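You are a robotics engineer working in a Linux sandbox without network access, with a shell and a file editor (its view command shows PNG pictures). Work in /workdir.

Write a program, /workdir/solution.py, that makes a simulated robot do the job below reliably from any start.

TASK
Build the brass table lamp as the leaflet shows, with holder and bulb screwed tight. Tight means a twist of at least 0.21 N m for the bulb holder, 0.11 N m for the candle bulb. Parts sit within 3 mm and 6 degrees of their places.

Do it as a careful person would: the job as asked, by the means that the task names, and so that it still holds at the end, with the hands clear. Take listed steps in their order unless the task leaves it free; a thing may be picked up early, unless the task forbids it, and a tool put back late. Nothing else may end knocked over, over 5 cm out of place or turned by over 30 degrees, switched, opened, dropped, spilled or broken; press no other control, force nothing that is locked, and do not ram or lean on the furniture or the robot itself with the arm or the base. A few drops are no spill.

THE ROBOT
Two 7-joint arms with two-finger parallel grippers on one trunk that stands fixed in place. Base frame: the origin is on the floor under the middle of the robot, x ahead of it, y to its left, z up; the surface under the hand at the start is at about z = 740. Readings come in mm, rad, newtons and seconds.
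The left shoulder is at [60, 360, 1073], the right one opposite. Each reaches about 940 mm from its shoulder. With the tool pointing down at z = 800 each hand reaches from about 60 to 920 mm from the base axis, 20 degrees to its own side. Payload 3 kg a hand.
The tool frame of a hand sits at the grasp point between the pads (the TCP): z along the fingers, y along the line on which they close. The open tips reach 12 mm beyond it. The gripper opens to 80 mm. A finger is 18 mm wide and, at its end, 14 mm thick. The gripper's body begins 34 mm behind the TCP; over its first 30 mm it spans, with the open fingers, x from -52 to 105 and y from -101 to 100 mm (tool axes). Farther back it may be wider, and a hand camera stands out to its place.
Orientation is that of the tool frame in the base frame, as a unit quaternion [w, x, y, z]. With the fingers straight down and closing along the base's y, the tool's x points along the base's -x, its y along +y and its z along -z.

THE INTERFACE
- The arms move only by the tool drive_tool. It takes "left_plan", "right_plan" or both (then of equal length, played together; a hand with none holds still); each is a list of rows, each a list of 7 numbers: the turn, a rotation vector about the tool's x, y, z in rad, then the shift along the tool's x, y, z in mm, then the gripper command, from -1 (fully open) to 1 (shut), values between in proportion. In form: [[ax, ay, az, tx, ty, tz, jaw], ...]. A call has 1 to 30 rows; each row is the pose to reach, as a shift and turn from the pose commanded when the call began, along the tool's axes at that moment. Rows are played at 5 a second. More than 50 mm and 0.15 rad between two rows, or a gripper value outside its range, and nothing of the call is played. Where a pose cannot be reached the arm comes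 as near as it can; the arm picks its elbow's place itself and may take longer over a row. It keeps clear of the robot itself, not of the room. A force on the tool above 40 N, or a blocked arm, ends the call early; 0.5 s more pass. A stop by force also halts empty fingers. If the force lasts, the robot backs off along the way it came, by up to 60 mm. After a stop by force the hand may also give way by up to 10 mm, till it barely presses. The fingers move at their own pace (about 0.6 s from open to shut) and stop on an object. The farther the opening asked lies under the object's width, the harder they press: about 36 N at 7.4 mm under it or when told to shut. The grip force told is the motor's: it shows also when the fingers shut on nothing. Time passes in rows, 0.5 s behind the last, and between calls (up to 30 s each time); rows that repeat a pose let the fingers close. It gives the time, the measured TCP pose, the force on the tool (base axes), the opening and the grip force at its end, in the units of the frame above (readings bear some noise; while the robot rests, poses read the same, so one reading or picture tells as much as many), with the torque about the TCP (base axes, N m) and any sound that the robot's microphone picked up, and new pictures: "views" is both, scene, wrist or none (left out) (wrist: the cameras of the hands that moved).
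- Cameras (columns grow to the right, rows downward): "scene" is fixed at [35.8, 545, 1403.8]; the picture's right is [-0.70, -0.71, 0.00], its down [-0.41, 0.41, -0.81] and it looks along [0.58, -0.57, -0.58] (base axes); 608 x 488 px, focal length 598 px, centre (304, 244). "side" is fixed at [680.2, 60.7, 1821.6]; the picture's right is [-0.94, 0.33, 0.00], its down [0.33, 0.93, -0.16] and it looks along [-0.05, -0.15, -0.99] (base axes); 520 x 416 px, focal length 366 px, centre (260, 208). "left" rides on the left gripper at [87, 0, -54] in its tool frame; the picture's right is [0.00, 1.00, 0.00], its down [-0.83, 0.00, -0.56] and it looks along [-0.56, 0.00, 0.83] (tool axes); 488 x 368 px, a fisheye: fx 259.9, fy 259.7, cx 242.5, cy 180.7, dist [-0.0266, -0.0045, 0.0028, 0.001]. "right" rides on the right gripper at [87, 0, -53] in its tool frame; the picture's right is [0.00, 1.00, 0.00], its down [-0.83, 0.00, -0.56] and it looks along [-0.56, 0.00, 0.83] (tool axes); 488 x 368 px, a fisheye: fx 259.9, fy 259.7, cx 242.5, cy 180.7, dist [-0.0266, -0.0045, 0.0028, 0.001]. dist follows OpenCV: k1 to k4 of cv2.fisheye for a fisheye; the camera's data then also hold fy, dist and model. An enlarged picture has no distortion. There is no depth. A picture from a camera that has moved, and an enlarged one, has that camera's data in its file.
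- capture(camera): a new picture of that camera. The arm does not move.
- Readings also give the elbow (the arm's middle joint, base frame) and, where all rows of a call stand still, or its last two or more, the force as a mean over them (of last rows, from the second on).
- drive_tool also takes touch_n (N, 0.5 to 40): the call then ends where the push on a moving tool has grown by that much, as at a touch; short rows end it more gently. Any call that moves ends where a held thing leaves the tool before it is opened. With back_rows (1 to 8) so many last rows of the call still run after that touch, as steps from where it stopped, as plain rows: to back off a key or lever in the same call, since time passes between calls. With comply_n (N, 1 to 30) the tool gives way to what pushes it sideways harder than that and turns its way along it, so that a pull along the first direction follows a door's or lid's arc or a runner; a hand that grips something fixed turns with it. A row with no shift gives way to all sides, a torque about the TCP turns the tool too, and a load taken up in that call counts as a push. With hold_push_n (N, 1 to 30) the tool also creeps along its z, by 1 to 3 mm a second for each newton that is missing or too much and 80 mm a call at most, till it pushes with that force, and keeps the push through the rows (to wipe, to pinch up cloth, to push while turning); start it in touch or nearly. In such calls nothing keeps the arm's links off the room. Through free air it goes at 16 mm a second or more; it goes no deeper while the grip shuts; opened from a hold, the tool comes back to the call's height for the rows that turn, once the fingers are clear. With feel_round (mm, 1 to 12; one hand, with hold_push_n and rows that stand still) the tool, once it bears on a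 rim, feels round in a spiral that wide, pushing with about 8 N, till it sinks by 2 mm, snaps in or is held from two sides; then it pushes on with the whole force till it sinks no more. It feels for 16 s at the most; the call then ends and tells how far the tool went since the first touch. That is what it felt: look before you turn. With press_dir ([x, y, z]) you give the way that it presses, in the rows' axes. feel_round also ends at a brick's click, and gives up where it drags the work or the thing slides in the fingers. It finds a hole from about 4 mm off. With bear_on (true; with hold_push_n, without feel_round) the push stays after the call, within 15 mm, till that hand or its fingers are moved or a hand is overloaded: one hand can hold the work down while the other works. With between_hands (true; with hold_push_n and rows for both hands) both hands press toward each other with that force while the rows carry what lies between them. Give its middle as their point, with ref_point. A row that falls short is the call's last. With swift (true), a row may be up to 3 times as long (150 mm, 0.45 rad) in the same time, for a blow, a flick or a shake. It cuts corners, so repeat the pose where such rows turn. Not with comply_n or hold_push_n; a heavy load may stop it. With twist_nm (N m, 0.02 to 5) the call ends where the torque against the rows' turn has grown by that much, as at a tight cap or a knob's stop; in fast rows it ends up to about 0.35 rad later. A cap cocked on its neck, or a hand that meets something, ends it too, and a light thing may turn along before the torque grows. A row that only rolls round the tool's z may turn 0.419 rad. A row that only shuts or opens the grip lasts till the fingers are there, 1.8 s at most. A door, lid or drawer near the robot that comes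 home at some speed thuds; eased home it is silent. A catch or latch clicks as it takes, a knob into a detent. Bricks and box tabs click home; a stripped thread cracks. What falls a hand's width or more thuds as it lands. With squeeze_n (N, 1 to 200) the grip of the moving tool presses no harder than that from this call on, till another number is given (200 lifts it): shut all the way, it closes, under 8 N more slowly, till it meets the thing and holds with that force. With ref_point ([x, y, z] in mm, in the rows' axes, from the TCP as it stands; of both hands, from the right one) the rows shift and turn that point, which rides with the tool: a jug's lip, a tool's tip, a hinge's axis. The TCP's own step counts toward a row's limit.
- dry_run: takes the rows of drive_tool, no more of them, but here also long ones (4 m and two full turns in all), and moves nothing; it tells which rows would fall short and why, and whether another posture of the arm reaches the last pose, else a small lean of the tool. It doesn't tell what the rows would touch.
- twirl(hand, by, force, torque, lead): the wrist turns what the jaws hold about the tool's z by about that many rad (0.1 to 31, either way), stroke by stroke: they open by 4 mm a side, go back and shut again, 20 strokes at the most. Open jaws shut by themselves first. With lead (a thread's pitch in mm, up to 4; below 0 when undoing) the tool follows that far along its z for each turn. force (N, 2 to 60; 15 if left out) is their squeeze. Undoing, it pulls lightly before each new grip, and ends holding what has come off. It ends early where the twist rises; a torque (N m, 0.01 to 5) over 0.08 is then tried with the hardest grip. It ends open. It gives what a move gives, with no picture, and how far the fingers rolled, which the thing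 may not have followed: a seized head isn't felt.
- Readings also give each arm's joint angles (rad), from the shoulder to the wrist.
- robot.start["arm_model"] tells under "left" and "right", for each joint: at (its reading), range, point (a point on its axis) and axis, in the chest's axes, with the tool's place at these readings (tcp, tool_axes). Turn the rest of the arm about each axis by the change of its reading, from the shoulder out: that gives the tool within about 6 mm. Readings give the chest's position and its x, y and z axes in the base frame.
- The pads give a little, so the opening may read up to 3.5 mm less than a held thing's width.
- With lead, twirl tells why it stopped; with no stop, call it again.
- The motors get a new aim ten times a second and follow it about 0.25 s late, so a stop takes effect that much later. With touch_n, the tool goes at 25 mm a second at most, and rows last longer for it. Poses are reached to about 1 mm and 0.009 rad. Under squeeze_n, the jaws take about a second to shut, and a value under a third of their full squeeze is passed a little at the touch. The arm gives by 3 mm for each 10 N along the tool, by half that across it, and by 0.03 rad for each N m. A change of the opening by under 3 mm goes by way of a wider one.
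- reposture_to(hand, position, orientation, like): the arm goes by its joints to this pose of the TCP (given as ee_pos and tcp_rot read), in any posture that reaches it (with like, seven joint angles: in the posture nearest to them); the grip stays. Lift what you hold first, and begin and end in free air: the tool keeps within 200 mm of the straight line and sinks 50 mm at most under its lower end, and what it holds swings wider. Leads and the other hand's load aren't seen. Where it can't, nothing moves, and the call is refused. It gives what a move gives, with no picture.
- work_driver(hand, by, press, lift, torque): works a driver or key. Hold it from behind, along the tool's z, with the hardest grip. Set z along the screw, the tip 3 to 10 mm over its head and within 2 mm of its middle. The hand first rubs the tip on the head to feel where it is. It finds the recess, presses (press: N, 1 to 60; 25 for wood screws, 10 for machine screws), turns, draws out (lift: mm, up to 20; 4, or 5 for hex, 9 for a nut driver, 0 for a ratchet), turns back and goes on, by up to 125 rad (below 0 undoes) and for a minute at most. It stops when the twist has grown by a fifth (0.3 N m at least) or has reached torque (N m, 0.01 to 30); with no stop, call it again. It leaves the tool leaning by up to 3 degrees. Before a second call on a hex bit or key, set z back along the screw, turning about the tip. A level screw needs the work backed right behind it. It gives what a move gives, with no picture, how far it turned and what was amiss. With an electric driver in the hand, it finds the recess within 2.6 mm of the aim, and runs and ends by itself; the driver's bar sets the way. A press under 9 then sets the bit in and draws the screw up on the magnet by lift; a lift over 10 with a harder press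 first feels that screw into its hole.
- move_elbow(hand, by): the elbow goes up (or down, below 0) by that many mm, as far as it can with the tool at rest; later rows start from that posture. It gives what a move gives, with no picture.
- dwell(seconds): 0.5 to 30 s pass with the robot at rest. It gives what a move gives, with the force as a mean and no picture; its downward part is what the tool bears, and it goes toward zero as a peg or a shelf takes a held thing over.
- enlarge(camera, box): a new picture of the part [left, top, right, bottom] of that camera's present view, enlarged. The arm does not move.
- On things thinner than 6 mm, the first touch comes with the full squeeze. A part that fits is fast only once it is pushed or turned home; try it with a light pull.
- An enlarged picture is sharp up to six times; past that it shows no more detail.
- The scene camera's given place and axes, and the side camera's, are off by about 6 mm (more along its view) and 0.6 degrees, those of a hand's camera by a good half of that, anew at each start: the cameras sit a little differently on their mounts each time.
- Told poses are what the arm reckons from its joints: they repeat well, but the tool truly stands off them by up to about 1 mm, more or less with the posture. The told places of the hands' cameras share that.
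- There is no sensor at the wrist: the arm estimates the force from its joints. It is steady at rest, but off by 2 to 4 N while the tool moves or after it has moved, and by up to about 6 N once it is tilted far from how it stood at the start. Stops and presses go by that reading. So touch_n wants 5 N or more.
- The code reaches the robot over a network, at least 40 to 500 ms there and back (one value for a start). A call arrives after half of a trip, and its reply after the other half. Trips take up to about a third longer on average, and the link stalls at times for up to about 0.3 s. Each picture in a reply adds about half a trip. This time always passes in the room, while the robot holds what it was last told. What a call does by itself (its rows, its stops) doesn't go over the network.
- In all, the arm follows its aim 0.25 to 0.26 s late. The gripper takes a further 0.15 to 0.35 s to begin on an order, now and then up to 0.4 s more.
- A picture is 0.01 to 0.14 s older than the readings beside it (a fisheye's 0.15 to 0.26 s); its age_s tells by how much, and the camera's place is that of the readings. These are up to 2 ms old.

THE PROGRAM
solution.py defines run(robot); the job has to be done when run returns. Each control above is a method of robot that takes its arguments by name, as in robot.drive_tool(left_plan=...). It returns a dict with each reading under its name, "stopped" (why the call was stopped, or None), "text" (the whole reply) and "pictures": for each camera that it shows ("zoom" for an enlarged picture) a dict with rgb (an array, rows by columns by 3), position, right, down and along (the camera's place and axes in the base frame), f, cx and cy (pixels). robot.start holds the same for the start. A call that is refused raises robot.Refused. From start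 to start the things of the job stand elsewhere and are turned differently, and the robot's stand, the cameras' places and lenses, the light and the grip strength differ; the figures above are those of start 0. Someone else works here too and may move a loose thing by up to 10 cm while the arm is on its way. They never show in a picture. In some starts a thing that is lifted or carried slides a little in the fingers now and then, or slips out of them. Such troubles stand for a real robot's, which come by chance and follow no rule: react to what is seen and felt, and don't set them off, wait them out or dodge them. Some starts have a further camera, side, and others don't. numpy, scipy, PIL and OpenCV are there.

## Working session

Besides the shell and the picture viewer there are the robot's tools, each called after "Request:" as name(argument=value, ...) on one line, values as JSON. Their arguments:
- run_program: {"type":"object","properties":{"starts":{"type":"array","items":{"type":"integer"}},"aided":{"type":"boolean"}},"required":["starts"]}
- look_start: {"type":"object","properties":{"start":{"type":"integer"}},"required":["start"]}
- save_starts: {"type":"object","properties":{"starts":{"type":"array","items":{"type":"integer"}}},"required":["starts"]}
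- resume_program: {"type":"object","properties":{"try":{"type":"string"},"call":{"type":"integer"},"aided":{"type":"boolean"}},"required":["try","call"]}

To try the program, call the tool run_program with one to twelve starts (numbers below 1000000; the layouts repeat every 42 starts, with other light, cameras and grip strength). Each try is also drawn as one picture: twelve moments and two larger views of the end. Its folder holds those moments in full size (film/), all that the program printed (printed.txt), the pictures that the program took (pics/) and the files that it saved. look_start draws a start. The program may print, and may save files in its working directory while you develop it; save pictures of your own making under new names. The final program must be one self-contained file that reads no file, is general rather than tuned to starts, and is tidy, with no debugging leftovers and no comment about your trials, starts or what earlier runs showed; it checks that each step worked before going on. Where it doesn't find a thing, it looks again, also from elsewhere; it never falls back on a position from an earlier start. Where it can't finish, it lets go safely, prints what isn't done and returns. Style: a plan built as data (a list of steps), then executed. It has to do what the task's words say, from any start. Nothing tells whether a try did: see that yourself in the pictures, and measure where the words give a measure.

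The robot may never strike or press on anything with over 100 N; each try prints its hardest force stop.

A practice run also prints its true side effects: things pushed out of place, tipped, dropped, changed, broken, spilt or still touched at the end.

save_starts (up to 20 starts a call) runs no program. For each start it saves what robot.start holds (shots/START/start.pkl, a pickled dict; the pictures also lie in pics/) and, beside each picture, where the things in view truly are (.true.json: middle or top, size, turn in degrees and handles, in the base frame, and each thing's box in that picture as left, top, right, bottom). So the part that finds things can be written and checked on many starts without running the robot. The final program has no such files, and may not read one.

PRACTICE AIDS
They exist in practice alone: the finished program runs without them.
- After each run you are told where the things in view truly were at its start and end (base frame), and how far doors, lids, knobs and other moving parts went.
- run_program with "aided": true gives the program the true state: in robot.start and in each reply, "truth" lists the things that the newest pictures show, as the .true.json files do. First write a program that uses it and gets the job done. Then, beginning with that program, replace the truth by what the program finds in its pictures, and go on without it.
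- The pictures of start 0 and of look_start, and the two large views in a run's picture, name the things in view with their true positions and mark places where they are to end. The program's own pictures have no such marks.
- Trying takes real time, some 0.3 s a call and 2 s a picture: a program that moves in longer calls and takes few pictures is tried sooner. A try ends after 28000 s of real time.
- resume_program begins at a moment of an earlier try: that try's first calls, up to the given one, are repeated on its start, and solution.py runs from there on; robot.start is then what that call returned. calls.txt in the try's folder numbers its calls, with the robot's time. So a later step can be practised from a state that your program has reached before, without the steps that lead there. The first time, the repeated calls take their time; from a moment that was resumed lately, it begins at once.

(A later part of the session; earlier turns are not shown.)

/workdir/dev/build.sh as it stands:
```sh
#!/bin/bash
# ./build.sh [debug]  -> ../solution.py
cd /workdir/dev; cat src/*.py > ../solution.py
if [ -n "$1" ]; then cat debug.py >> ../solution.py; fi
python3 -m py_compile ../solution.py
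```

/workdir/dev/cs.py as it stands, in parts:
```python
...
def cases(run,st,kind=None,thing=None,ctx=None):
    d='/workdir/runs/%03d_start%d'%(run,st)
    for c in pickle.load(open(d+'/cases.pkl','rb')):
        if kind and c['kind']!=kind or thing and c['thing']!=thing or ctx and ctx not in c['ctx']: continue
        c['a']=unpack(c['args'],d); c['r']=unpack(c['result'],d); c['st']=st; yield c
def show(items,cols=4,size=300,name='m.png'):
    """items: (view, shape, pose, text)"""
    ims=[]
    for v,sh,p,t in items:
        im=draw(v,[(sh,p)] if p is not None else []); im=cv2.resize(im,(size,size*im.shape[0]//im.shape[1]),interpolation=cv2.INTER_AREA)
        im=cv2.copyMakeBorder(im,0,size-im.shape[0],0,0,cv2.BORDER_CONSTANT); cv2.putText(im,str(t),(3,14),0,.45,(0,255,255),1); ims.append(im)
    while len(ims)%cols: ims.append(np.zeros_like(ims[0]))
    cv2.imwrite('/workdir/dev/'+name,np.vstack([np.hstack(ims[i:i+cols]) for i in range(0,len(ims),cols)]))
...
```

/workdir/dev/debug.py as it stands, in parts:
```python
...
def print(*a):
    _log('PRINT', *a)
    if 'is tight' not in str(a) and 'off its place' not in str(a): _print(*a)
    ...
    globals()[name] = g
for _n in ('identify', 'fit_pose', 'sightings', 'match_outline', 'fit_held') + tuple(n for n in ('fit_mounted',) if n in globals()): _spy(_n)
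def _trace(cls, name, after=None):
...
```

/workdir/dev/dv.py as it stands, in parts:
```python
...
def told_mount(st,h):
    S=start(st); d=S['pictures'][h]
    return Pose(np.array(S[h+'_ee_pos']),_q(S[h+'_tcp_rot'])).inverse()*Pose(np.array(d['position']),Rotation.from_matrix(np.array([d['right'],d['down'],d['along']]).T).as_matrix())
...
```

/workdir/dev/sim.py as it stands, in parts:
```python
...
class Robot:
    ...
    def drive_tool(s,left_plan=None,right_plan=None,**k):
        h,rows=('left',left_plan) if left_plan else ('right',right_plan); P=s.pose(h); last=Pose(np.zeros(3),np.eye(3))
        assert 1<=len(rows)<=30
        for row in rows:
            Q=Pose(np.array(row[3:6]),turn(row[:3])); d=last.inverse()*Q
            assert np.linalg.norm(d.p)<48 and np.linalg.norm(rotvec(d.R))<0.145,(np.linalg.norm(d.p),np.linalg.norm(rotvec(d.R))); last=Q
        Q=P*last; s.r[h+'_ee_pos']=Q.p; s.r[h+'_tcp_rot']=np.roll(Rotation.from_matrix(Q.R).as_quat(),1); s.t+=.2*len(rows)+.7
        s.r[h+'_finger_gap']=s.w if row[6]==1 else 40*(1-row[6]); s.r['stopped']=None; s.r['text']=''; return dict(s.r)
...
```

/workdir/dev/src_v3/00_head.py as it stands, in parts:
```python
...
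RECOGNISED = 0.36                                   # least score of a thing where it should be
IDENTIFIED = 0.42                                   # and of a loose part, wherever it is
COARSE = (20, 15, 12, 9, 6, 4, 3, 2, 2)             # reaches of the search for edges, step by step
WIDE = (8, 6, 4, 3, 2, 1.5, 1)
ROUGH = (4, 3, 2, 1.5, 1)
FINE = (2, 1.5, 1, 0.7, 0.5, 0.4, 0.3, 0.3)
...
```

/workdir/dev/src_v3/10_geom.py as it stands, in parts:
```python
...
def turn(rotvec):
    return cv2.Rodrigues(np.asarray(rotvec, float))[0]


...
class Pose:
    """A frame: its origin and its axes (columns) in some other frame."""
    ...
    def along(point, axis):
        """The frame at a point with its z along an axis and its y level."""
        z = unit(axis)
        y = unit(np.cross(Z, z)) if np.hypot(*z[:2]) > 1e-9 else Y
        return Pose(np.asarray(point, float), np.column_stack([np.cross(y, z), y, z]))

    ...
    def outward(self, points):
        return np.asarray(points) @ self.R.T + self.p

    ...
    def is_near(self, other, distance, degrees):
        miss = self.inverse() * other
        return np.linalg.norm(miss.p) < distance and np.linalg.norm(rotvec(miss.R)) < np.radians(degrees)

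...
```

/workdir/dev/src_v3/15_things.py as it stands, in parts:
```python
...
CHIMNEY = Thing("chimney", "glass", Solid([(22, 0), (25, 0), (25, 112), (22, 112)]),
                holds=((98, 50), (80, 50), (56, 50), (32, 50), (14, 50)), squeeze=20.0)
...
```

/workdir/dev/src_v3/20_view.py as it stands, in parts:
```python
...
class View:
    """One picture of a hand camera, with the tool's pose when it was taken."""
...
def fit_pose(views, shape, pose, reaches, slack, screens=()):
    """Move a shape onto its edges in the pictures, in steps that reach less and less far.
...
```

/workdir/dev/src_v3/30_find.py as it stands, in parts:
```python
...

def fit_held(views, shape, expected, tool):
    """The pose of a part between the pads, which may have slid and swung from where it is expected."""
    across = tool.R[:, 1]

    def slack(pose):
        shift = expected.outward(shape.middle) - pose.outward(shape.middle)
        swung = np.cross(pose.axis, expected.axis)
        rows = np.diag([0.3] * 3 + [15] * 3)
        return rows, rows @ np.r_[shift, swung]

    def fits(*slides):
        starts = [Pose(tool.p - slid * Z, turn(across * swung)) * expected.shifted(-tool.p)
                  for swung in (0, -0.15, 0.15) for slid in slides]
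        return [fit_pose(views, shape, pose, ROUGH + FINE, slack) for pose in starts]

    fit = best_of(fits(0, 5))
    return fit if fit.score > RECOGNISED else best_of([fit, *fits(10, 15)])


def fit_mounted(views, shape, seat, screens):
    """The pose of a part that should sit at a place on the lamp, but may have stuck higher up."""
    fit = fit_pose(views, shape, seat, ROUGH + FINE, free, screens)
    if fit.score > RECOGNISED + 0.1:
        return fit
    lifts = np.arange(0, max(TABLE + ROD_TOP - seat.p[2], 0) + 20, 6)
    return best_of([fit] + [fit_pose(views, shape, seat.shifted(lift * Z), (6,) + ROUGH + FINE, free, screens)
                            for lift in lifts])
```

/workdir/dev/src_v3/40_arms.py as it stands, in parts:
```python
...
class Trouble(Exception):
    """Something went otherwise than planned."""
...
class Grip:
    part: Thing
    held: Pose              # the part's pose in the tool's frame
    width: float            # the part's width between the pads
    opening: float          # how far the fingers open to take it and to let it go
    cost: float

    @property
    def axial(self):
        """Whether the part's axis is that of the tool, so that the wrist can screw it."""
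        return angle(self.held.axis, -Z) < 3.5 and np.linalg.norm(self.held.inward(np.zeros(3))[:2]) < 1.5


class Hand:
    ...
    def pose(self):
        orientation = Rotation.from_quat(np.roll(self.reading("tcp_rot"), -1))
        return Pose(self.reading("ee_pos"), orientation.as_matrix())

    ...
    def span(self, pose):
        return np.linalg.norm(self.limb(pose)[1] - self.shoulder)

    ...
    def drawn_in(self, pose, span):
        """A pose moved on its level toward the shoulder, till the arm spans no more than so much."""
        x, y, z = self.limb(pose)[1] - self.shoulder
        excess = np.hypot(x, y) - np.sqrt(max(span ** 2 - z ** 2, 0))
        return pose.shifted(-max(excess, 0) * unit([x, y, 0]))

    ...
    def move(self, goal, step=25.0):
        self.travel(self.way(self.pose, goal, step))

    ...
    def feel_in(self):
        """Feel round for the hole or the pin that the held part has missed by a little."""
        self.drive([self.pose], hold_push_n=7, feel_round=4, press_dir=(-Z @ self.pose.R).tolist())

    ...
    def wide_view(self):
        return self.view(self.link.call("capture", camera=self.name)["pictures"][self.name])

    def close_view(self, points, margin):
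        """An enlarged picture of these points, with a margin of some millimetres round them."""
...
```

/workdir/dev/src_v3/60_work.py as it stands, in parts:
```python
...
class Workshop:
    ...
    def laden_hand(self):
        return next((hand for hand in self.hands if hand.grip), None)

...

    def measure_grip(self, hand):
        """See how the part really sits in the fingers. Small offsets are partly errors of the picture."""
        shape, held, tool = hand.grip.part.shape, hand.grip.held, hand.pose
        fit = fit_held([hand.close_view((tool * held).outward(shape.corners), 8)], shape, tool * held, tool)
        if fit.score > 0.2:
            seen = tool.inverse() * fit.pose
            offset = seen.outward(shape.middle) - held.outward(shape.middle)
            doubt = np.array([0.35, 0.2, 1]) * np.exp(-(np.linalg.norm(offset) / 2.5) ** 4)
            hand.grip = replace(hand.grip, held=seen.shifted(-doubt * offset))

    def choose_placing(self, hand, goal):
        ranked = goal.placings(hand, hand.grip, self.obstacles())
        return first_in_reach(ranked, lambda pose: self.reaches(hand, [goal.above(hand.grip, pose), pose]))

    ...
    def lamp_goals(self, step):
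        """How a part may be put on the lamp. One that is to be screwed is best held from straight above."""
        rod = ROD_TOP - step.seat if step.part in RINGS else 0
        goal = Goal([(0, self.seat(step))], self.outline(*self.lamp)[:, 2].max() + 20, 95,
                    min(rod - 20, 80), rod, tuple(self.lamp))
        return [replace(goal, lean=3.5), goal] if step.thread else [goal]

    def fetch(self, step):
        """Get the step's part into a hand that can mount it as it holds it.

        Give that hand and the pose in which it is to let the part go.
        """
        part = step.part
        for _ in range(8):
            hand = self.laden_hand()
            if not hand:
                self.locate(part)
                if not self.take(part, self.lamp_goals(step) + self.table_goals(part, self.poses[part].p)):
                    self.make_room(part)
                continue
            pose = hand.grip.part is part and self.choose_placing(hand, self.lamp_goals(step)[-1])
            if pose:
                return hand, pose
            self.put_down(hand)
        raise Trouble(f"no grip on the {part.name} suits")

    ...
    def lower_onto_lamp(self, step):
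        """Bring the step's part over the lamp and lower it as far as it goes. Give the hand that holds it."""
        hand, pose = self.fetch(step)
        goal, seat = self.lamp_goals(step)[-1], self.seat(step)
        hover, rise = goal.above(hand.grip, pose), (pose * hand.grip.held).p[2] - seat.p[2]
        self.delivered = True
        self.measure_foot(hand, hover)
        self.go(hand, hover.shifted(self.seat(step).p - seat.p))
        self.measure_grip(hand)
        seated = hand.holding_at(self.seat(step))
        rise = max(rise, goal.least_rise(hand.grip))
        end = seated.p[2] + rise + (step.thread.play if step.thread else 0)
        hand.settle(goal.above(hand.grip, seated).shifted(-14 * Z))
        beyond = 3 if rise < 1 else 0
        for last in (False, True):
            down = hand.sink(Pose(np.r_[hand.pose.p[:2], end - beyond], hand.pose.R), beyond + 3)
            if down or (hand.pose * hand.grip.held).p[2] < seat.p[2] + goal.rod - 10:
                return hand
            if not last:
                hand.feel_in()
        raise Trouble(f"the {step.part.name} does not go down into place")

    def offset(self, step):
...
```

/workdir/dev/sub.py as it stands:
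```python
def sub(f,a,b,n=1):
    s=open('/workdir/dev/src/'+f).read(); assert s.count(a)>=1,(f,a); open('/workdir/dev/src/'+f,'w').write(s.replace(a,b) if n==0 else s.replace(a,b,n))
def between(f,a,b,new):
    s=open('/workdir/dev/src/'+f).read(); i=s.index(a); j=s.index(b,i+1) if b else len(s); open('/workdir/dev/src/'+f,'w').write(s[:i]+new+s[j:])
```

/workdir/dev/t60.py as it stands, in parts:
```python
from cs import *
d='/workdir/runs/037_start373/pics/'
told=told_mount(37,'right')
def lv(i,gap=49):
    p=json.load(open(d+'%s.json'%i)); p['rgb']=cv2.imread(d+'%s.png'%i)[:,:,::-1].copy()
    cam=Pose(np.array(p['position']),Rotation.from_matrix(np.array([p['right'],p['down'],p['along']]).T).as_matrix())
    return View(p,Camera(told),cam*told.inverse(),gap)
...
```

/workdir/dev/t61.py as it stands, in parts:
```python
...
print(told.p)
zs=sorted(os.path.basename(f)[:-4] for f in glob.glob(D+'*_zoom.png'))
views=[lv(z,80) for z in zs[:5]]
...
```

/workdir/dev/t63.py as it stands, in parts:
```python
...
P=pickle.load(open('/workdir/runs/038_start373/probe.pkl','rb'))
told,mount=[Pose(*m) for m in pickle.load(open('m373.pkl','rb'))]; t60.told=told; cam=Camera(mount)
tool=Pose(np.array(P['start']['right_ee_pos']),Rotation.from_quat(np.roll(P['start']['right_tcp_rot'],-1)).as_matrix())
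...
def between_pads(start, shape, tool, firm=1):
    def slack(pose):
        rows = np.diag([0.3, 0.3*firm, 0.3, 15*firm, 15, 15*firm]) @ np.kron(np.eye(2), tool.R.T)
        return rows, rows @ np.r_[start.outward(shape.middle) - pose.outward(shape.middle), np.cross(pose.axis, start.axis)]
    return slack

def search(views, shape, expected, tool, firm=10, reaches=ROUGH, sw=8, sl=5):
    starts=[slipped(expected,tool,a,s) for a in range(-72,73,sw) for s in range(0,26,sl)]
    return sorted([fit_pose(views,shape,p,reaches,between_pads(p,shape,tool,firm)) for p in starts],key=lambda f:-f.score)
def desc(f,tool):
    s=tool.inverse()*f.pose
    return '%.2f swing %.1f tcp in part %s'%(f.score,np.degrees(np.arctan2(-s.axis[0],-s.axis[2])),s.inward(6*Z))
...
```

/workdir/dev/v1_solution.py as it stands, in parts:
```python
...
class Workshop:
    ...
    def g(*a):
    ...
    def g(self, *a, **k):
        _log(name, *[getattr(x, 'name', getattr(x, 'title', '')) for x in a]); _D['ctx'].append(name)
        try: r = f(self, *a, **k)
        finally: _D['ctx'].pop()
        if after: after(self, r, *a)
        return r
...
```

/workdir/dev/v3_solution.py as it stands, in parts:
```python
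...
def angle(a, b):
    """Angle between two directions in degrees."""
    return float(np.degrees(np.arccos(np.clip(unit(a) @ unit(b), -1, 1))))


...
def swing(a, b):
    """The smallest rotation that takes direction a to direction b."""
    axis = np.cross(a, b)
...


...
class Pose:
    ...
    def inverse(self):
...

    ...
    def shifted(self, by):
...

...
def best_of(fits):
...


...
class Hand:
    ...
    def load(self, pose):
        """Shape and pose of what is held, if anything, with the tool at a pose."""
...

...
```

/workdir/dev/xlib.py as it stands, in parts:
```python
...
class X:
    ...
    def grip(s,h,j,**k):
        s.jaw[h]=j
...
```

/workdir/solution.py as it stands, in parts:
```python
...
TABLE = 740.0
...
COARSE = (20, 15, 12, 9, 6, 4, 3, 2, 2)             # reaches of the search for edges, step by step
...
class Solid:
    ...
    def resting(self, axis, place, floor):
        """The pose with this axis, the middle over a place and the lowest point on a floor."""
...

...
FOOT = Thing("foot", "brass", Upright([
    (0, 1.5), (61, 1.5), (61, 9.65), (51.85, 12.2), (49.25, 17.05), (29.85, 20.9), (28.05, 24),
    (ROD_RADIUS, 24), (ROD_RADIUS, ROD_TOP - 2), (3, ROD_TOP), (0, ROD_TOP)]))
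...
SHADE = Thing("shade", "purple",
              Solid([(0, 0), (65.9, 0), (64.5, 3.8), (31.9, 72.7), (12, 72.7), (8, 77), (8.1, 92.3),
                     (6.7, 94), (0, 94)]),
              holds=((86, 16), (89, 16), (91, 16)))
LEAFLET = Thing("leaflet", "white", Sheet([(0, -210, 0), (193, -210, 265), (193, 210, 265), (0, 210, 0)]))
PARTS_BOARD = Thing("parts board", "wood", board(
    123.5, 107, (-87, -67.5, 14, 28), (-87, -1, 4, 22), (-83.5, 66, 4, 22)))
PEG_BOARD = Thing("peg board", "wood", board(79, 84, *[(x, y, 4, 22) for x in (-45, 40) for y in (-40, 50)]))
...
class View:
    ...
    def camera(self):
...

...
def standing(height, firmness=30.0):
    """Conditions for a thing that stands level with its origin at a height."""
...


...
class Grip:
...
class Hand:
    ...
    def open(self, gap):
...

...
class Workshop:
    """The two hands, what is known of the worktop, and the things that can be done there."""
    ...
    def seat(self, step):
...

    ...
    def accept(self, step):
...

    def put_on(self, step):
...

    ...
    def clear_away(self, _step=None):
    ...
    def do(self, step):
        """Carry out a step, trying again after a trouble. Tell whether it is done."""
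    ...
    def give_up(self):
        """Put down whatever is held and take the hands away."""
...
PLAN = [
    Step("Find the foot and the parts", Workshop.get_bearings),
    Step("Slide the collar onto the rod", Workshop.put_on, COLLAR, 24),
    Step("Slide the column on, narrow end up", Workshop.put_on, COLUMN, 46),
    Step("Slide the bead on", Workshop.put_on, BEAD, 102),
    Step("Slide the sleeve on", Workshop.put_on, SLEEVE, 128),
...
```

View /workdir/dev/m.png

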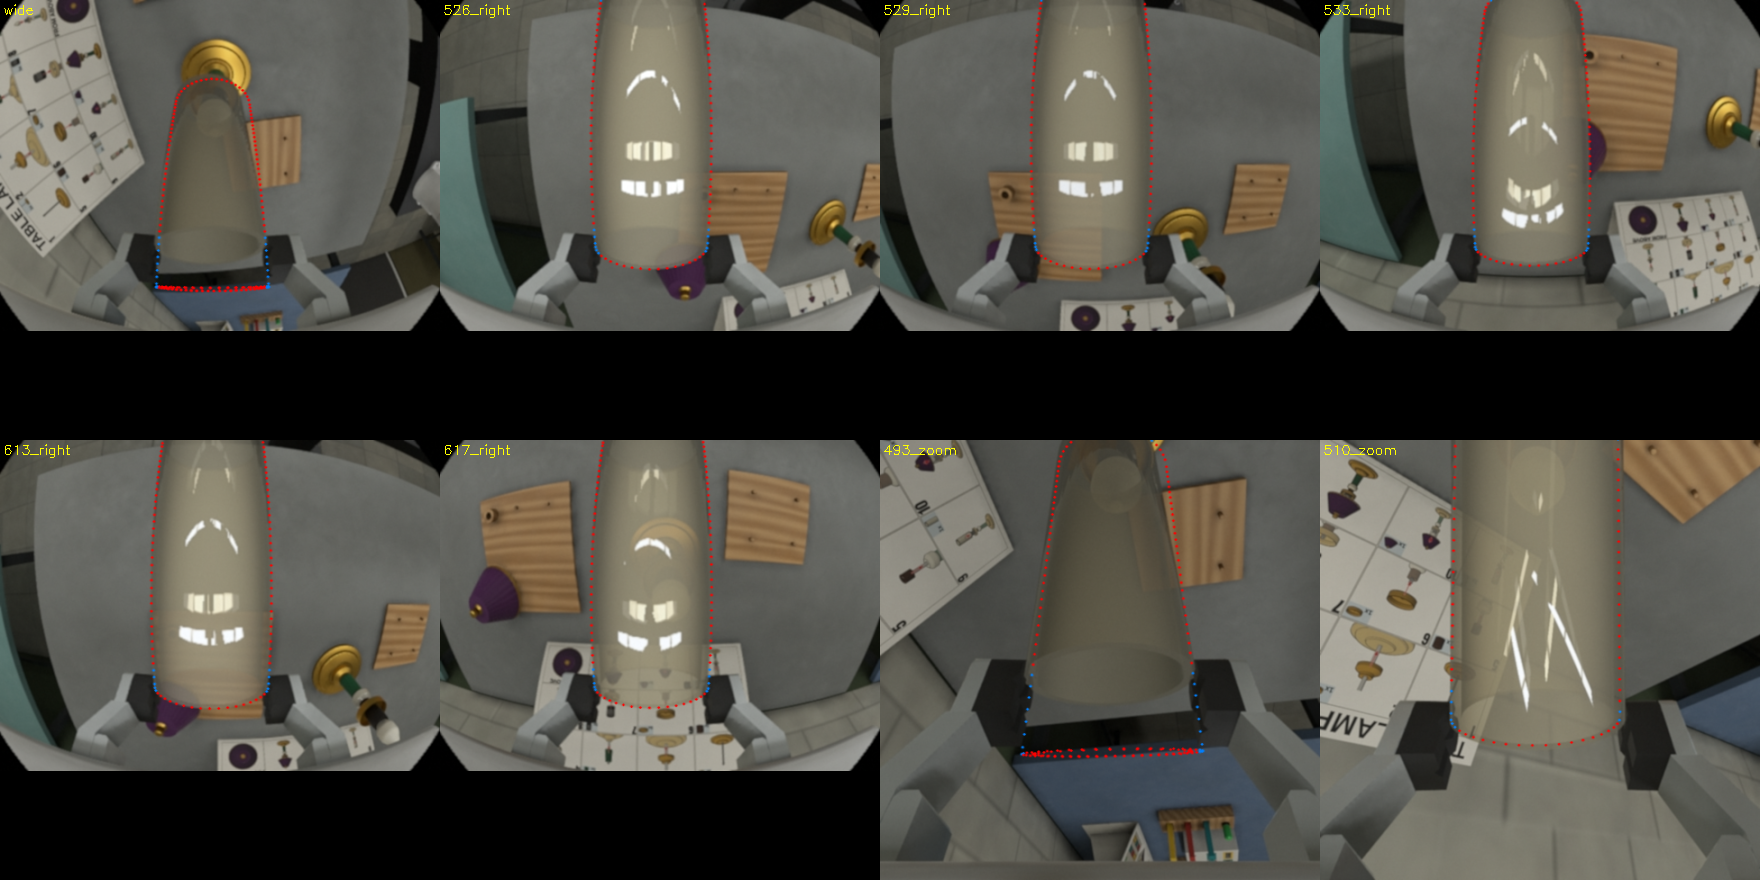

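```bash
cd /workdir/dev; export OMP_NUM_THREADS=1; cat > t64.py <<'E'
from t63 import *
vs={'wide':View(P['wide']['pictures']['right'],cam,tool,48.5),'493':lv('493_zoom',48.5),'zoom2':View(P['zoom2']['pictures']['zoom'],cam,tool,48.5)}
vs['493'].source=cam
sh=CHIMNEY.shape; items=[]
ax=turn(tool.R[:,1]*np.radians(15))@Z; true=Pose.along(np.array([720,-54,1044.])-56*ax,ax); print(ax)
for k,v in vs.items():
    for nm,re in (('rough',ROUGH),('fine',FINE),('both',ROUGH+FINE)):
        f=fit_pose([v],sh,true,re,between_pads(true,sh,tool,10)); print(k,nm,desc(f,tool),f.pose.outward(sh.middle))
    items.append((v,sh,f.pose,k))
    fs=search([v],sh,v.tool*Pose.along(101*Z,-Z),v.tool)
    seen=[]
    for f in fs:
        if not any(f.pose.is_near(o,3,2) or np.linalg.norm(f.pose.p-o.p)<4 for o in seen):
            seen.append(f.pose); g=fit_pose([v],sh,f.pose,FINE,between_pads(f.pose,sh,tool,10))
            print('    ',desc(f,v.tool),'| fine',desc(g,v.tool),'err %.1f'%np.linalg.norm(g.pose.outward(sh.middle)-true.outward(sh.middle)))
        if len(seen)>7: break
show(items,3,600)
E
python t64.py
```

```text
[0.04 0.25 0.97]
wide rough 0.37 swing 12.5 tcp in part [  3.96   1.17 110.47] [ 719.91  -55.7  1049.01]
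wide fine 0.12 swing 14.1 tcp in part [ -0.28   1.81 115.18] [ 720.12  -54.19 1043.84]
wide both 0.09 swing 14.0 tcp in part [  1.53   1.79 110.68] [ 720.02  -54.71 1048.62]
     0.48 swing 22.9 tcp in part [-7.54 -0.13 96.94] | fine 0.27 swing 23.8 tcp in part [-6.94 -0.11 97.1 ] err 17.4
     0.45 swing 16.0 tcp in part [ 0.11 -0.15 99.13] | fine 0.21 swing 16.3 tcp in part [ 0.66  0.01 99.03] err 16.3
     0.41 swing 24.2 tcp in part [-5.57  0.   96.75] | fine 0.28 swing 24.3 tcp in part [-5.82  0.   97.04] err 17.7
     0.40 swing 14.4 tcp in part [ -0.28  -0.8  115.29] | fine 0.18 swing 14.2 tcp in part [ -0.16  -0.66 115.16] err 1.0
     0.38 swing 27.7 tcp in part [-17.57  -0.35 105.31] | fine 0.12 swing 28.8 tcp in part [-19.17  -0.25 104.76] err 9.1
     0.37 swing 16.9 tcp in part [ -2.28  -0.43 109.57] | fine 0.14 swing 17.0 tcp in part [ -2.02  -0.3  109.54] err 5.6
     0.37 swing 13.6 tcp in part [ -6.77  -0.34 100.72] | fine 0.15 swing 14.3 tcp in part [ -8.12  -0.32 100.9 ] err 16.1
     0.32 swing 8.6 tcp in part [ -0.88  -0.24 113.01] | fine 0.21 swing 8.2 tcp in part [ -1.28  -0.23 113.23] err 7.3
493 rough 0.46 swing 11.4 tcp in part [  3.39   1.01 110.67] [ 720.14  -54.17 1048.41]
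493 fine 0.13 swing 16.2 tcp in part [ -1.78   1.76 115.04] [ 719.95  -54.78 1044.12]
493 both 0.12 swing 11.6 tcp in part [  2.26   1.79 111.06] [ 720.24  -53.31 1047.83]
     0.60 swing 22.6 tcp in part [-8.58 -0.27 96.92] | fine 0.28 swing 23.3 tcp in part [-7.91 -0.18 97.07] err 17.3
     0.57 swing 15.5 tcp in part [-0.9  -0.47 99.28] | fine 0.24 swing 15.8 tcp in part [-0.8  -0.33 99.27] err 15.8
     0.50 swing 26.2 tcp in part [-6.65  0.12 97.35] | fine 0.27 swing 25.7 tcp in part [-5.93  0.18 97.27] err 17.7
     0.50 swing 14.8 tcp in part [ -0.83  -0.99 115.33] | fine 0.28 swing 15.2 tcp in part [ -1.09  -0.93 115.32] err 1.1
     0.45 swing 16.4 tcp in part [ -2.39  -0.89 109.83] | fine 0.22 swing 18.0 tcp in part [ -3.14  -0.7  109.65] err 5.4
     0.45 swing 31.1 tcp in part [-7.24  0.27 98.19] | fine 0.24 swing 29.8 tcp in part [-7.01  0.29 98.22] err 17.3
     0.45 swing 11.3 tcp in part [  3.32  -0.48 110.88] | fine 0.21 swing 11.0 tcp in part [  2.07  -0.28 111.  ] err 4.1
     0.42 swing 13.3 tcp in part [ -6.33  -0.38 100.59] | fine 0.16 swing 14.1 tcp in part [ -7.8   -0.38 100.87] err 16.1
zoom2 rough 0.42 swing 12.6 tcp in part [  3.85   1.09 110.58] [ 719.89  -55.64 1048.89]
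zoom2 fine 0.15 swing 14.1 tcp in part [ -0.48   1.74 115.32] [ 720.12  -54.02 1043.66]
zoom2 both 0.11 swing 13.7 tcp in part [  2.06   1.79 110.73] [ 719.96  -55.03 1048.64]
     0.56 swing 24.1 tcp in part [-8.61 -0.03 97.04] | fine 0.32 swing 24.7 tcp in part [-7.46 -0.   97.05] err 17.3
     0.50 swing 14.8 tcp in part [ -1.22  -1.05 115.48] | fine 0.29 swing 14.6 tcp in part [ -1.24  -1.04 115.39] err 1.2
     0.45 swing 17.3 tcp in part [ -3.1   -0.75 109.63] | fine 0.21 swing 17.4 tcp in part [ -3.08  -0.68 109.71] err 5.3
     0.44 swing 8.3 tcp in part [-0.89 -0.17 96.02] | fine 0.28 swing 8.2 tcp in part [-1.08 -0.18 96.18] err 19.8
     0.43 swing 17.1 tcp in part [-0.77 -0.19 99.72] | fine 0.19 swing 16.8 tcp in part [ 0.12 -0.06 99.14] err 16.2
     0.38 swing 27.4 tcp in part [-17.37  -0.4  105.39] | fine 0.12 swing 28.7 tcp in part [-19.17  -0.27 104.77] err 9.2
     0.36 swing 8.3 tcp in part [ -0.75  -0.22 112.38] | fine 0.23 swing 8.0 tcp in part [ -1.31  -0.28 113.13] err 7.5
     0.36 swing 8.1 tcp in part [ -0.9   -0.21 104.19] | fine 0.22 swing 7.3 tcp in part [ -0.35  -0.18 103.34] err 13.3
```

View /workdir/dev/m.png

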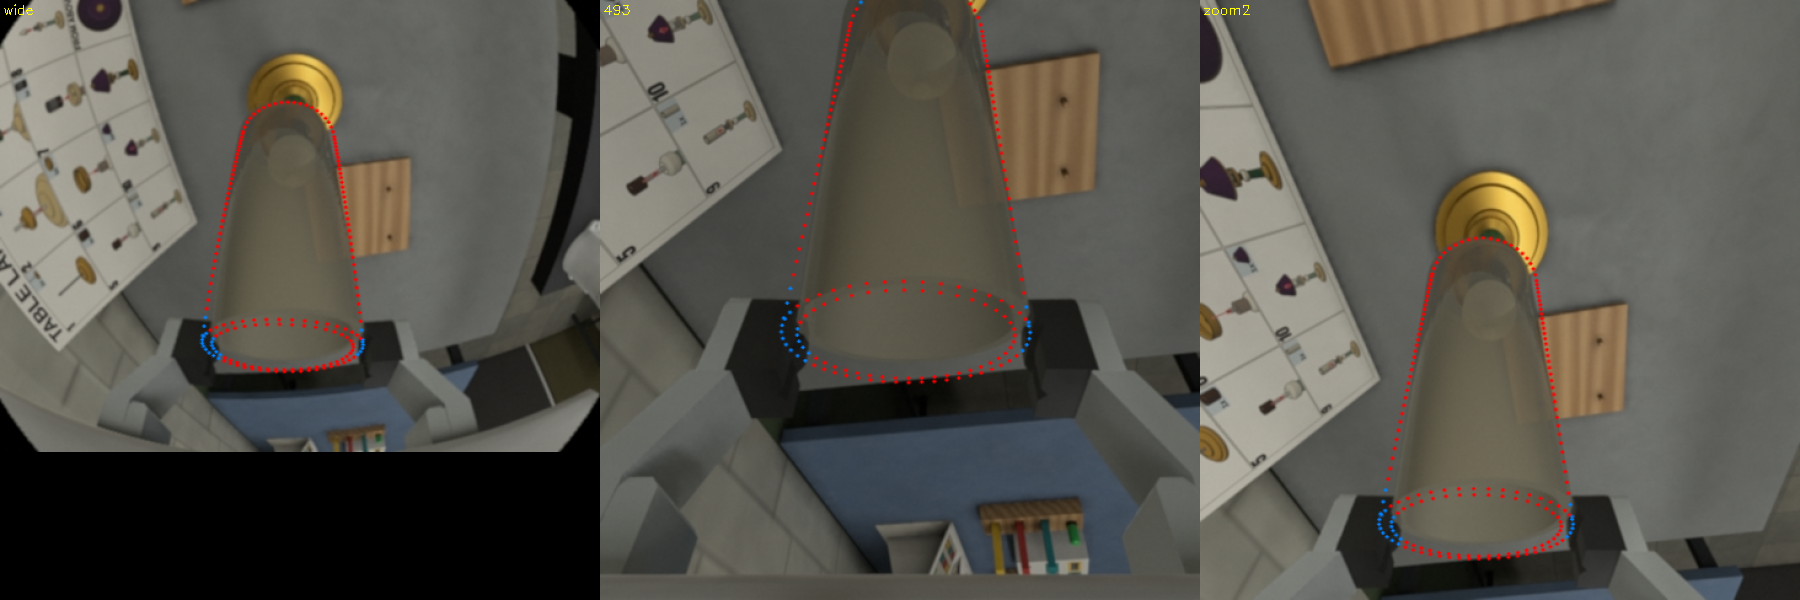

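```bash
cd /workdir/dev; cat > probe.py <<'E'
import pickle, numpy as np
def run(robot):
    out=[robot.capture(camera='right')]
    for _ in range(2):
        r=robot.drive_tool(right_plan=[[0,0,0,0,0,-25,1],[0,0,0,0,0,-50,1],[0,0,0,0,0,-50,1],[0,0,0,0,0,-50,1]],views='none')
        out.append(dict(r,**{k:v for k,v in robot.capture(camera='right').items() if k in('pictures','truth')}))
        print(r['right_ee_pos'],[t for t in out[-1].get('truth',[]) if 'chimney' in t['name']])
    out[0]=dict(robot.start,pictures=out[0]['pictures'])
    pickle.dump(out,open('probe.pkl','wb'))
E
cp probe.py ../solution.py
```

```text
(no output)
```

Request:
resume_program(try="037_start373", call=444, aided=true)

```text
start 373: the program ran to its end; ended at 1024 s after 5 calls; force stops 0; side effects: lamp chimney is still touched; picture: runs/039_start373/film.png
truly, at the start (base frame, mm): lamp foot middle [720.0, -41.0, 821.0], turned 130.0 degrees; lamp collar middle [487.0, 24.0, 751.0], turned -155.0 degrees; fluted column middle [538.0, 282.0, 768.0], turned 82.0 degrees; china bead middle [556.0, -54.0, 753.0], turned -1.0 degrees; wooden sleeve middle [605.0, 178.0, 760.0], turned -150.0 degrees; brass cup middle [583.0, -418.0, 756.0], turned -88.0 degrees; glass chimney middle [651.0, -315.0, 806.0], turned -136.0 degrees; pleated shade middle [797.0, -405.0, 795.0], turned -178.0 degrees; bulb holder middle [577.0, 14.0, 760.0], turned 144.0 degrees; candle bulb middle [522.0, -246.0, 775.0], turned -91.0 degrees; peg board middle [650.0, 150.0, 751.0], turned -90.0 degrees; parts board middle [711.0, -310.0, 754.0], turned -90.0 degrees
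truly, at the end (base frame, mm): lamp foot middle [720.0, -40.0, 821.0], turned 126.0 degrees; lamp collar middle [721.0, -39.0, 775.0], turned 150.0 degrees; fluted column middle [720.0, -40.0, 814.0], turned 48.0 degrees; china bead middle [720.0, -39.0, 855.0], turned -4.0 degrees; wooden sleeve middle [720.0, -40.0, 878.0], turned -175.0 degrees; brass cup middle [721.0, -40.0, 895.0], turned -43.0 degrees; glass chimney middle [719.0, -53.0, 1120.0], turned -102.0 degrees; pleated shade middle [797.0, -405.0, 795.0], turned -178.0 degrees; bulb holder middle [720.0, -40.0, 912.0], turned 106.0 degrees; candle bulb middle [720.0, -40.0, 951.0], turned -70.0 degrees
[720.2, -39.3, 1158.1] [{'name': 'glass chimney', 'centre': [720.0, -53.0, 1094.0], 'size': [50.0, 49.0, 112.0], 'yaw': -102.0, 'tilt': 15, 'foot_top_z': [1033.0, 1156.0]}]
[719.5, -39.3, 1183.0] [{'name': 'glass chimney', 'centre': [719.0, -53.0, 1120.0], 'size': [50.0, 49.0, 112.0], 'yaw': -102.0, 'tilt': 14, 'foot_top_z': [1058.0, 1181.0]}]
```

```bash
cd /workdir/dev; cp v3_solution.py ../solution.py; export OMP_NUM_THREADS=1; cat > t65.py <<'E'
from t63 import *
Q=pickle.load(open('/workdir/runs/039_start373/probe.pkl','rb'))
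vs=[View(q['pictures']['right'],cam,tool,48.5) for q in Q]
sh=CHIMNEY.shape; items=[]; truem=np.array([720,-54,1044.])
for ks in ((0,),(1,),(2,),(0,1),(0,2),(1,2)):
    V=[vs[k] for k in ks]; t0=time.time()
    fs=search(V,sh,tool*Pose.along(101*Z,-Z),tool); seen=[]; print(ks,'%.1fs'%(time.time()-t0))
    for f in fs:
        if not any(np.linalg.norm(f.pose.p-o.p)<4 for o in seen):
            seen.append(f.pose); g=fit_pose(V,sh,f.pose,FINE,between_pads(f.pose,sh,tool,10))
            print('    ',desc(f,tool),'| fine',desc(g,tool),'err %.1f'%np.linalg.norm(g.pose.outward(sh.middle)-truem))
        if len(seen)>3: break
    items.append((V[-1],sh,fs[0].pose,ks))
show(items,3,500)
E
python t65.py
```

```text
(0,) 1.6s
     0.48 swing 22.9 tcp in part [-7.69 -0.15 96.94] | fine 0.27 swing 23.8 tcp in part [-6.97 -0.13 97.11] err 17.4
     0.45 swing 16.0 tcp in part [ 0.02 -0.16 99.15] | fine 0.21 swing 16.3 tcp in part [ 0.56  0.01 99.03] err 16.3
     0.43 swing 24.6 tcp in part [-6.04 -0.03 96.83] | fine 0.27 swing 24.4 tcp in part [-5.84 -0.03 97.04] err 17.7
     0.39 swing 14.4 tcp in part [ -0.23  -0.79 115.28] | fine 0.19 swing 14.2 tcp in part [ -0.12  -0.64 115.13] err 1.0
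(1,) 1.4s
     0.50 swing 14.0 tcp in part [ -0.08  -0.82 114.56] | fine 0.24 swing 13.7 tcp in part [  0.3   -0.75 114.42] err 1.2
     0.48 swing 25.9 tcp in part [ -9.92  -0.11 101.34] | fine 0.20 swing 26.1 tcp in part [-10.98  -0.12 101.46] err 12.4
     0.46 swing 18.2 tcp in part [ -2.67  -0.18 104.  ] | fine 0.25 swing 18.7 tcp in part [ -2.02  -0.06 103.82] err 11.4
     0.39 swing 30.6 tcp in part [-10.22  -0.04 108.48] | fine 0.21 swing 30.9 tcp in part [-10.35  -0.05 108.19] err 8.4
(2,) 1.5s
     0.52 swing 13.5 tcp in part [ -0.1   -0.77 114.63] | fine 0.22 swing 13.3 tcp in part [  0.04  -0.72 114.84] err 1.1
     0.42 swing 20.8 tcp in part [ -7.93  -0.15 106.04] | fine 0.15 swing 21.9 tcp in part [ -9.07  -0.07 105.91] err 8.6
     0.40 swing 22.6 tcp in part [ -4.35   0.11 105.32] | fine 0.21 swing 22.9 tcp in part [ -4.48   0.16 105.34] err 10.3
     0.33 swing 5.8 tcp in part [  0.43  -0.08 111.  ] | fine 0.22 swing 5.3 tcp in part [  0.5   -0.02 110.87] err 9.0
(0, 1) 2.7s
     0.48 swing 14.3 tcp in part [ -0.57  -0.96 115.06] | fine 0.35 swing 14.3 tcp in part [ -0.78  -0.83 115.09] err 0.5
     0.45 swing 25.1 tcp in part [-8.38 -0.09 99.61] | fine 0.15 swing 25.7 tcp in part [-9.23  0.02 98.93] err 15.1
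     0.43 swing 16.8 tcp in part [ -1.49  -0.24 101.45] | fine 0.21 swing 18.5 tcp in part [ -2.9   -0.09 102.29] err 12.7
     0.38 swing 18.8 tcp in part [ -4.31  -0.34 105.78] | fine 0.15 swing 19.4 tcp in part [ -4.39  -0.14 105.29] err 9.6
(0, 2) 2.8s
     0.48 swing 14.1 tcp in part [ -0.62  -0.93 115.08] | fine 0.30 swing 14.4 tcp in part [ -1.26  -0.82 115.21] err 0.8
     0.38 swing 28.0 tcp in part [ -9.09  -0.24 104.52] | fine 0.11 swing 28.8 tcp in part [-10.62  -0.2  104.12] err 10.2
     0.37 swing 21.8 tcp in part [ -9.65  -0.24 106.77] | fine 0.16 swing 22.3 tcp in part [-10.09  -0.09 106.57] err 7.9
     0.37 swing 24.7 tcp in part [ -8.48  -0.12 100.77] | fine 0.16 swing 23.0 tcp in part [ -6.45  -0.04 100.42] err 14.2
(1, 2) 2.5s
     0.54 swing 13.8 tcp in part [ -0.4   -0.97 114.71] | fine 0.34 swing 13.8 tcp in part [ -0.69  -0.83 114.95] err 0.8
     0.45 swing 26.6 tcp in part [-13.24  -0.44 102.25] | fine 0.17 swing 27.4 tcp in part [-15.01  -0.39 101.83] err 11.6
     0.43 swing 18.6 tcp in part [ -4.54  -0.41 105.25] | fine 0.20 swing 19.1 tcp in part [ -4.5   -0.25 104.86] err 10.0
     0.34 swing 5.6 tcp in part [  1.13  -0.08 109.91] | fine 0.21 swing 5.5 tcp in part [  0.86   0.07 109.63] err 9.0
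```

```bash
cd /workdir/dev; export OMP_NUM_THREADS=1; python - <<'E'
from sub import sub, between
between('30_find.py','def fit_held(','def fit_mounted(','''def between_pads(shape, known, tool, firmness):
    """Conditions for a held part: the pads keep it centred and square, but it may slide and swing."""
    weights = np.array([0.3, 0.3, 0.3, 15, 15, 15]) * [1, firmness, 1, firmness, 1, firmness]
    rows = np.diag(weights) @ np.kron(np.eye(2), tool.R.T)

    def slack(pose):
        shift = known.outward(shape.middle) - pose.outward(shape.middle)
        return rows, rows @ np.r_[shift, np.cross(pose.axis, known.axis)]
    return slack


def slips(known, tool, slides, swings):
    """The poses that a held part comes to by sliding down and by swinging (degrees) round the pads."""
    pads = tool.outward(6 * Z)
    return [Pose(pads, turn(tool.R[:, 1] * np.radians(swung))) * known.shifted(-pads - slid * Z)
            for swung in swings for slid in slides]


def fit_held(views, shape, expected, tool):
    """The pose of a part between the pads, which may have moved a little from where it is expected."""
    return best_of(fit_pose(views, shape, pose, ROUGH + FINE, between_pads(shape, expected, tool, 1))
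                   for pose in slips(expected, tool, (0, 5), (0, -8, 8)))


def search_held(views, shape, expected, tool, rival):
    """The pose of a part that has moved far between the pads, or None unless it beats a rival pose."""
    def fit(start, reaches):
        return fit_pose(views, shape, start, reaches, between_pads(shape, start, tool, 10))

    fits = [fit(start, ROUGH) for start in slips(expected, tool, range(-10, 26, 5), range(-72, 73, 8))]
    best = best_of(fit(rough.pose, FINE) for rough in sorted(fits, key=lambda rough: -rough.score)[:12])
    return best if best.score > max(fit(rival, ROUGH + FINE).score + 0.08, 0.2) else None


''')
sub('00_head.py','''IDENTIFIED = 0.42                                   # and of a loose part, wherever it is
''','''IDENTIFIED = 0.42                                   # and of a loose part, wherever it is
HELD_FAST = 0.45                                    # and of a held part that surely has not slipped
''')
sub('40_arms.py','''    cost: float

    @property
    def axial''','''    cost: float
    jams: int = 0           # how often the part, held so, has not gone down into its place

    @property
    def axial''')
between('60_work.py','    def measure_grip(','    def choose_placing(','''    def search_grip(self, hand, rival):
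        """Look for the held part's pose in the tool's frame, against two backgrounds. Give a fit or None."""
        views, tool = [hand.wide_view()], hand.pose
        hand.move(hand.drawn_in(tool.shifted(50 * Z), max(hand.span(tool), 700)))
        views.append(hand.wide_view())
        views[1].tool = tool
        return search_held(views, hand.grip.part.shape, tool * hand.grip.held, tool, rival)

    def measure_grip(self, hand):
        """See how the part really sits in the fingers. Small offsets are partly errors of the picture."""
        part, held, tool = hand.grip.part, hand.grip.held, hand.pose
        view = hand.close_view((tool * held).outward(part.shape.corners), 8)
        fit = fit_held([view], part.shape, tool * held, tool)
        if fit.score < HELD_FAST:
            fit = self.search_grip(hand, fit.pose) or fit
        if fit.score > 0.2:
            seen = tool.inverse() * fit.pose
            offset = seen.outward(part.shape.middle) - held.outward(part.shape.middle)
            doubt = np.array([0.35, 0.2, 1]) * np.exp(-(np.linalg.norm(offset) / 2.5) ** 4)
            hand.grip = replace(hand.grip, held=seen.shifted(-doubt * offset))
            if angle(seen.axis, held.axis) > 20:
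                raise Trouble(f"the {part.name} has swung round in the fingers")

''')
sub('60_work.py','''        """Look for the held part's pose in the tool's frame, against two backgrounds. Give a fit or None."""''',
 '''        """Look for a held part that may have slipped far, against two backgrounds. Give a fit or None."""''')
sub('60_work.py','''        part = step.part
        for _ in range(8):
            hand = self.laden_hand()''','''        part = step.part
        if self.laden_hand():
            self.measure_grip(self.laden_hand())
        for _ in range(8):
            hand = self.laden_hand()''')
sub('60_work.py','''            pose = hand.grip.part is part and self.choose_placing(hand, self.lamp_goals(step)[-1])
''','''            usable = hand.grip.part is part and hand.grip.jams < 2
            pose = usable and self.choose_placing(hand, self.lamp_goals(step)[-1])
''')
sub('60_work.py','''                hand.feel_in()
        raise Trouble''','''                hand.feel_in()
        hand.grip = replace(hand.grip, jams=hand.grip.jams + 1)
        raise Trouble''')
E
./build.sh; python lint.py; cp v3_solution.py ../solution.py; sed -n 90,140p debug.py
cat > t66.py <<'E'
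from cs import *
import collections
by=collections.defaultdict(list)
for d in sorted(glob.glob('/workdir/runs/0[23]*/cases.pkl')):
    run,st=os.path.basename(os.path.dirname(d)).split('_start'); run,st=int(run),int(st)
    if run in (23,): continue
    for c in cases(run,st,'fit_held'):
        if len(c['a'])!=4 or not c['truth']: continue
        views,shape,exp,tool=c['a']; m=np.array(c['truth']['centre']); f=c['r']; g=fit_held(*c['a'])
        e0,e1=[np.linalg.norm(x.pose.outward(shape.middle)-m) for x in (f,g)]
        by[c['thing']].append((e0,e1,f.score,g.score))
        if abs(e0-e1)>0.7 or abs(f.score-g.score)>0.08: print(run,st,c['n'],c['thing'],'%.1f %.1f  %.2f %.2f'%(e0,e1,f.score,g.score))
for k,v in by.items(): print(k,len(v),np.mean(v,0),'below %.2f'%np.mean(np.array(v)[:,3]<HELD_FAST))
E
time python t66.py
```

```text
free unused {'_pose'}
unused def __mul__
edges unused {'_eye'}
get_bearings unused {'_step'}
clear_away unused {'_step'}
    else: _log('   pick none %.1fs' % (time.process_time() - t0))
    return r
_run = run
def run(robot):
    for t in robot.start.get('truth', []) or []: _D['truth'][t['name']] = t
    try: _run(robot)
    except Exception:
        _log(traceback.format_exc()); _print('CRASH', traceback.format_exc()[-150:])
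    finally:
        _log('end cpu %.0f' % time.process_time()); pickle.dump(_D['cases'], open('cases.pkl', 'wb'))
33 4 294 bead 0.8 4.5  0.22 0.19
33 4 832 bulb holder 1.8 6.5  0.45 0.46
collar 69 [0.8  0.8  0.69 0.69] below 0.00
column 75 [0.9  0.9  0.78 0.79] below 0.03
bead 79 [0.89 0.94 0.51 0.51] below 0.19
sleeve 73 [0.81 0.81 0.82 0.82] below 0.00
cup 74 [0.92 0.91 0.6  0.6 ] below 0.01
bulb holder 73 [0.9  0.97 0.63 0.63] below 0.07
bulb 66 [0.89 0.89 0.57 0.57] below 0.05
chimney 57 [0.97 0.97 0.66 0.66] below 0.02
shade 57 [0.87 0.87 0.62 0.62] below 0.04
real	2m36.564s
user	2m35.440s
sys	0m1.011s
```

View /workdir/runs/037_start372/film.png

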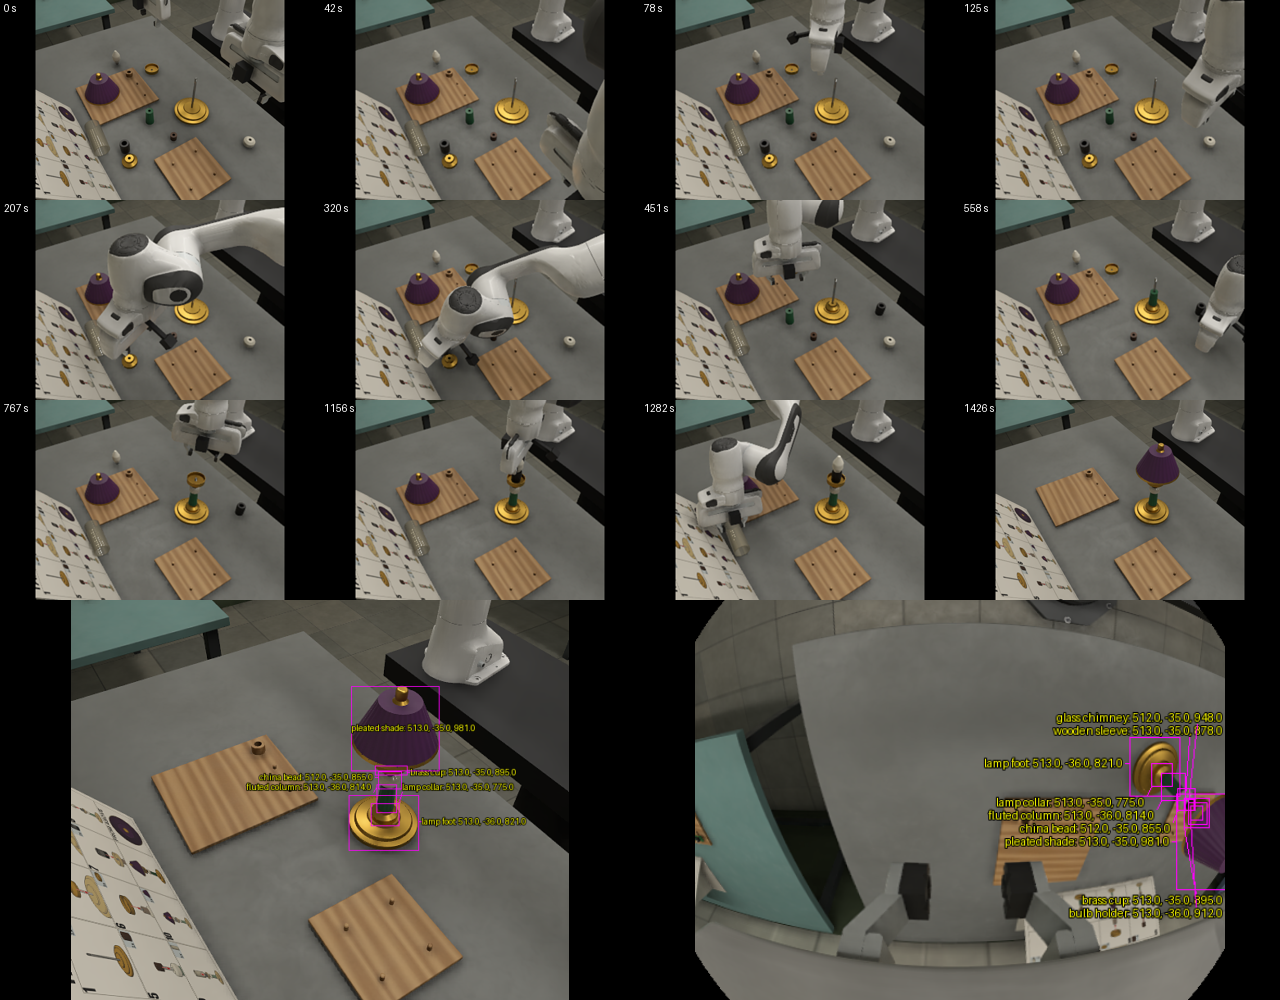

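```bash
cd /workdir/dev; export OMP_NUM_THREADS=1
python - <<'E'
s=open('debug.py').read()
s=s.replace("for n in ('fit_mounted',) if","for n in ('fit_mounted', 'search_held') if")
open('debug.py','w').write(s)
E
cat > t67.py <<'E'
from cs import *
import t60
from t60 import lv
D='/workdir/runs/037_start373/pics/'
zs=sorted(os.path.basename(f)[:-4] for f in glob.glob(D+'*_zoom.png'))
told=t60.told=told_mount(37,'left')
views=[lv(z,80) for z in zs[5:10]]
known=Pose.along([720,-41,TABLE],Z); fits=[]
for v in views:
    f=fit_pose([v],FOOT.shape,known,COARSE+(1.5,1),standing(TABLE,0.1)); fits.append(fit_pose([v],FOOT.shape,f.pose,FINE[2:],free))
m=pickle.load(open('m373.pkl','rb'))[1]
open('res373.py','w').write('''
# ================= resume harness for 373
def _run(robot):
    st = robot.start = dict(robot.start)
    st['pictures'] = {h: robot.capture(camera=h)['pictures'][h] for h in ('left', 'right')}
    st.setdefault('arm_model', {h: dict(point=[p]) for h, p in {'left': [60.0, 360.0, 0.0], 'right': [60.0, -360.0, 0.0]}.items()})
    w = Workshop(robot); left, right = w.hands
    right.camera.mount = Pose(np.array(%r), np.array(%r))
    w.poses[FOOT] = Pose.along([720.5, -40, TABLE], Z)
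    w.poses[LEAFLET] = Pose(np.array([1007 - 96.5, -87, TABLE]), np.eye(3))
    w.poses[PARTS_BOARD] = Pose(np.array([711., -310, TABLE]), np.eye(3))
    w.poses[PEG_BOARD] = Pose(np.array([650., 150, TABLE]), np.eye(3))
    w.poses[SHADE] = SHADE.shape.resting(Z, [797, -405, 0], TABLE + 8)
    for s in PLAN[1:8]:
        w.poses[s.part] = w.seat(s); w.accept(s)
    right.jaw = 1.0
    right.grip = Grip(CHIMNEY, Pose.along(101 * Z, -Z), 50, 64, 0)
    w.bounds = (np.array([280, -660]), np.array([1100, 660]))
    try:
        w.put_on(PLAN[8])
    except Trouble as t:
        print('first', t)
        if not w.do(PLAN[8]): return w.give_up()
    w.clear_away(); print('chimney on')
'''%(m[0].tolist(),m[1].tolist()))
E
python t67.py; ./build.sh debug; cat res373.py >> ../solution.py; python -m py_compile ../solution.py
```

```text
(no output)
```

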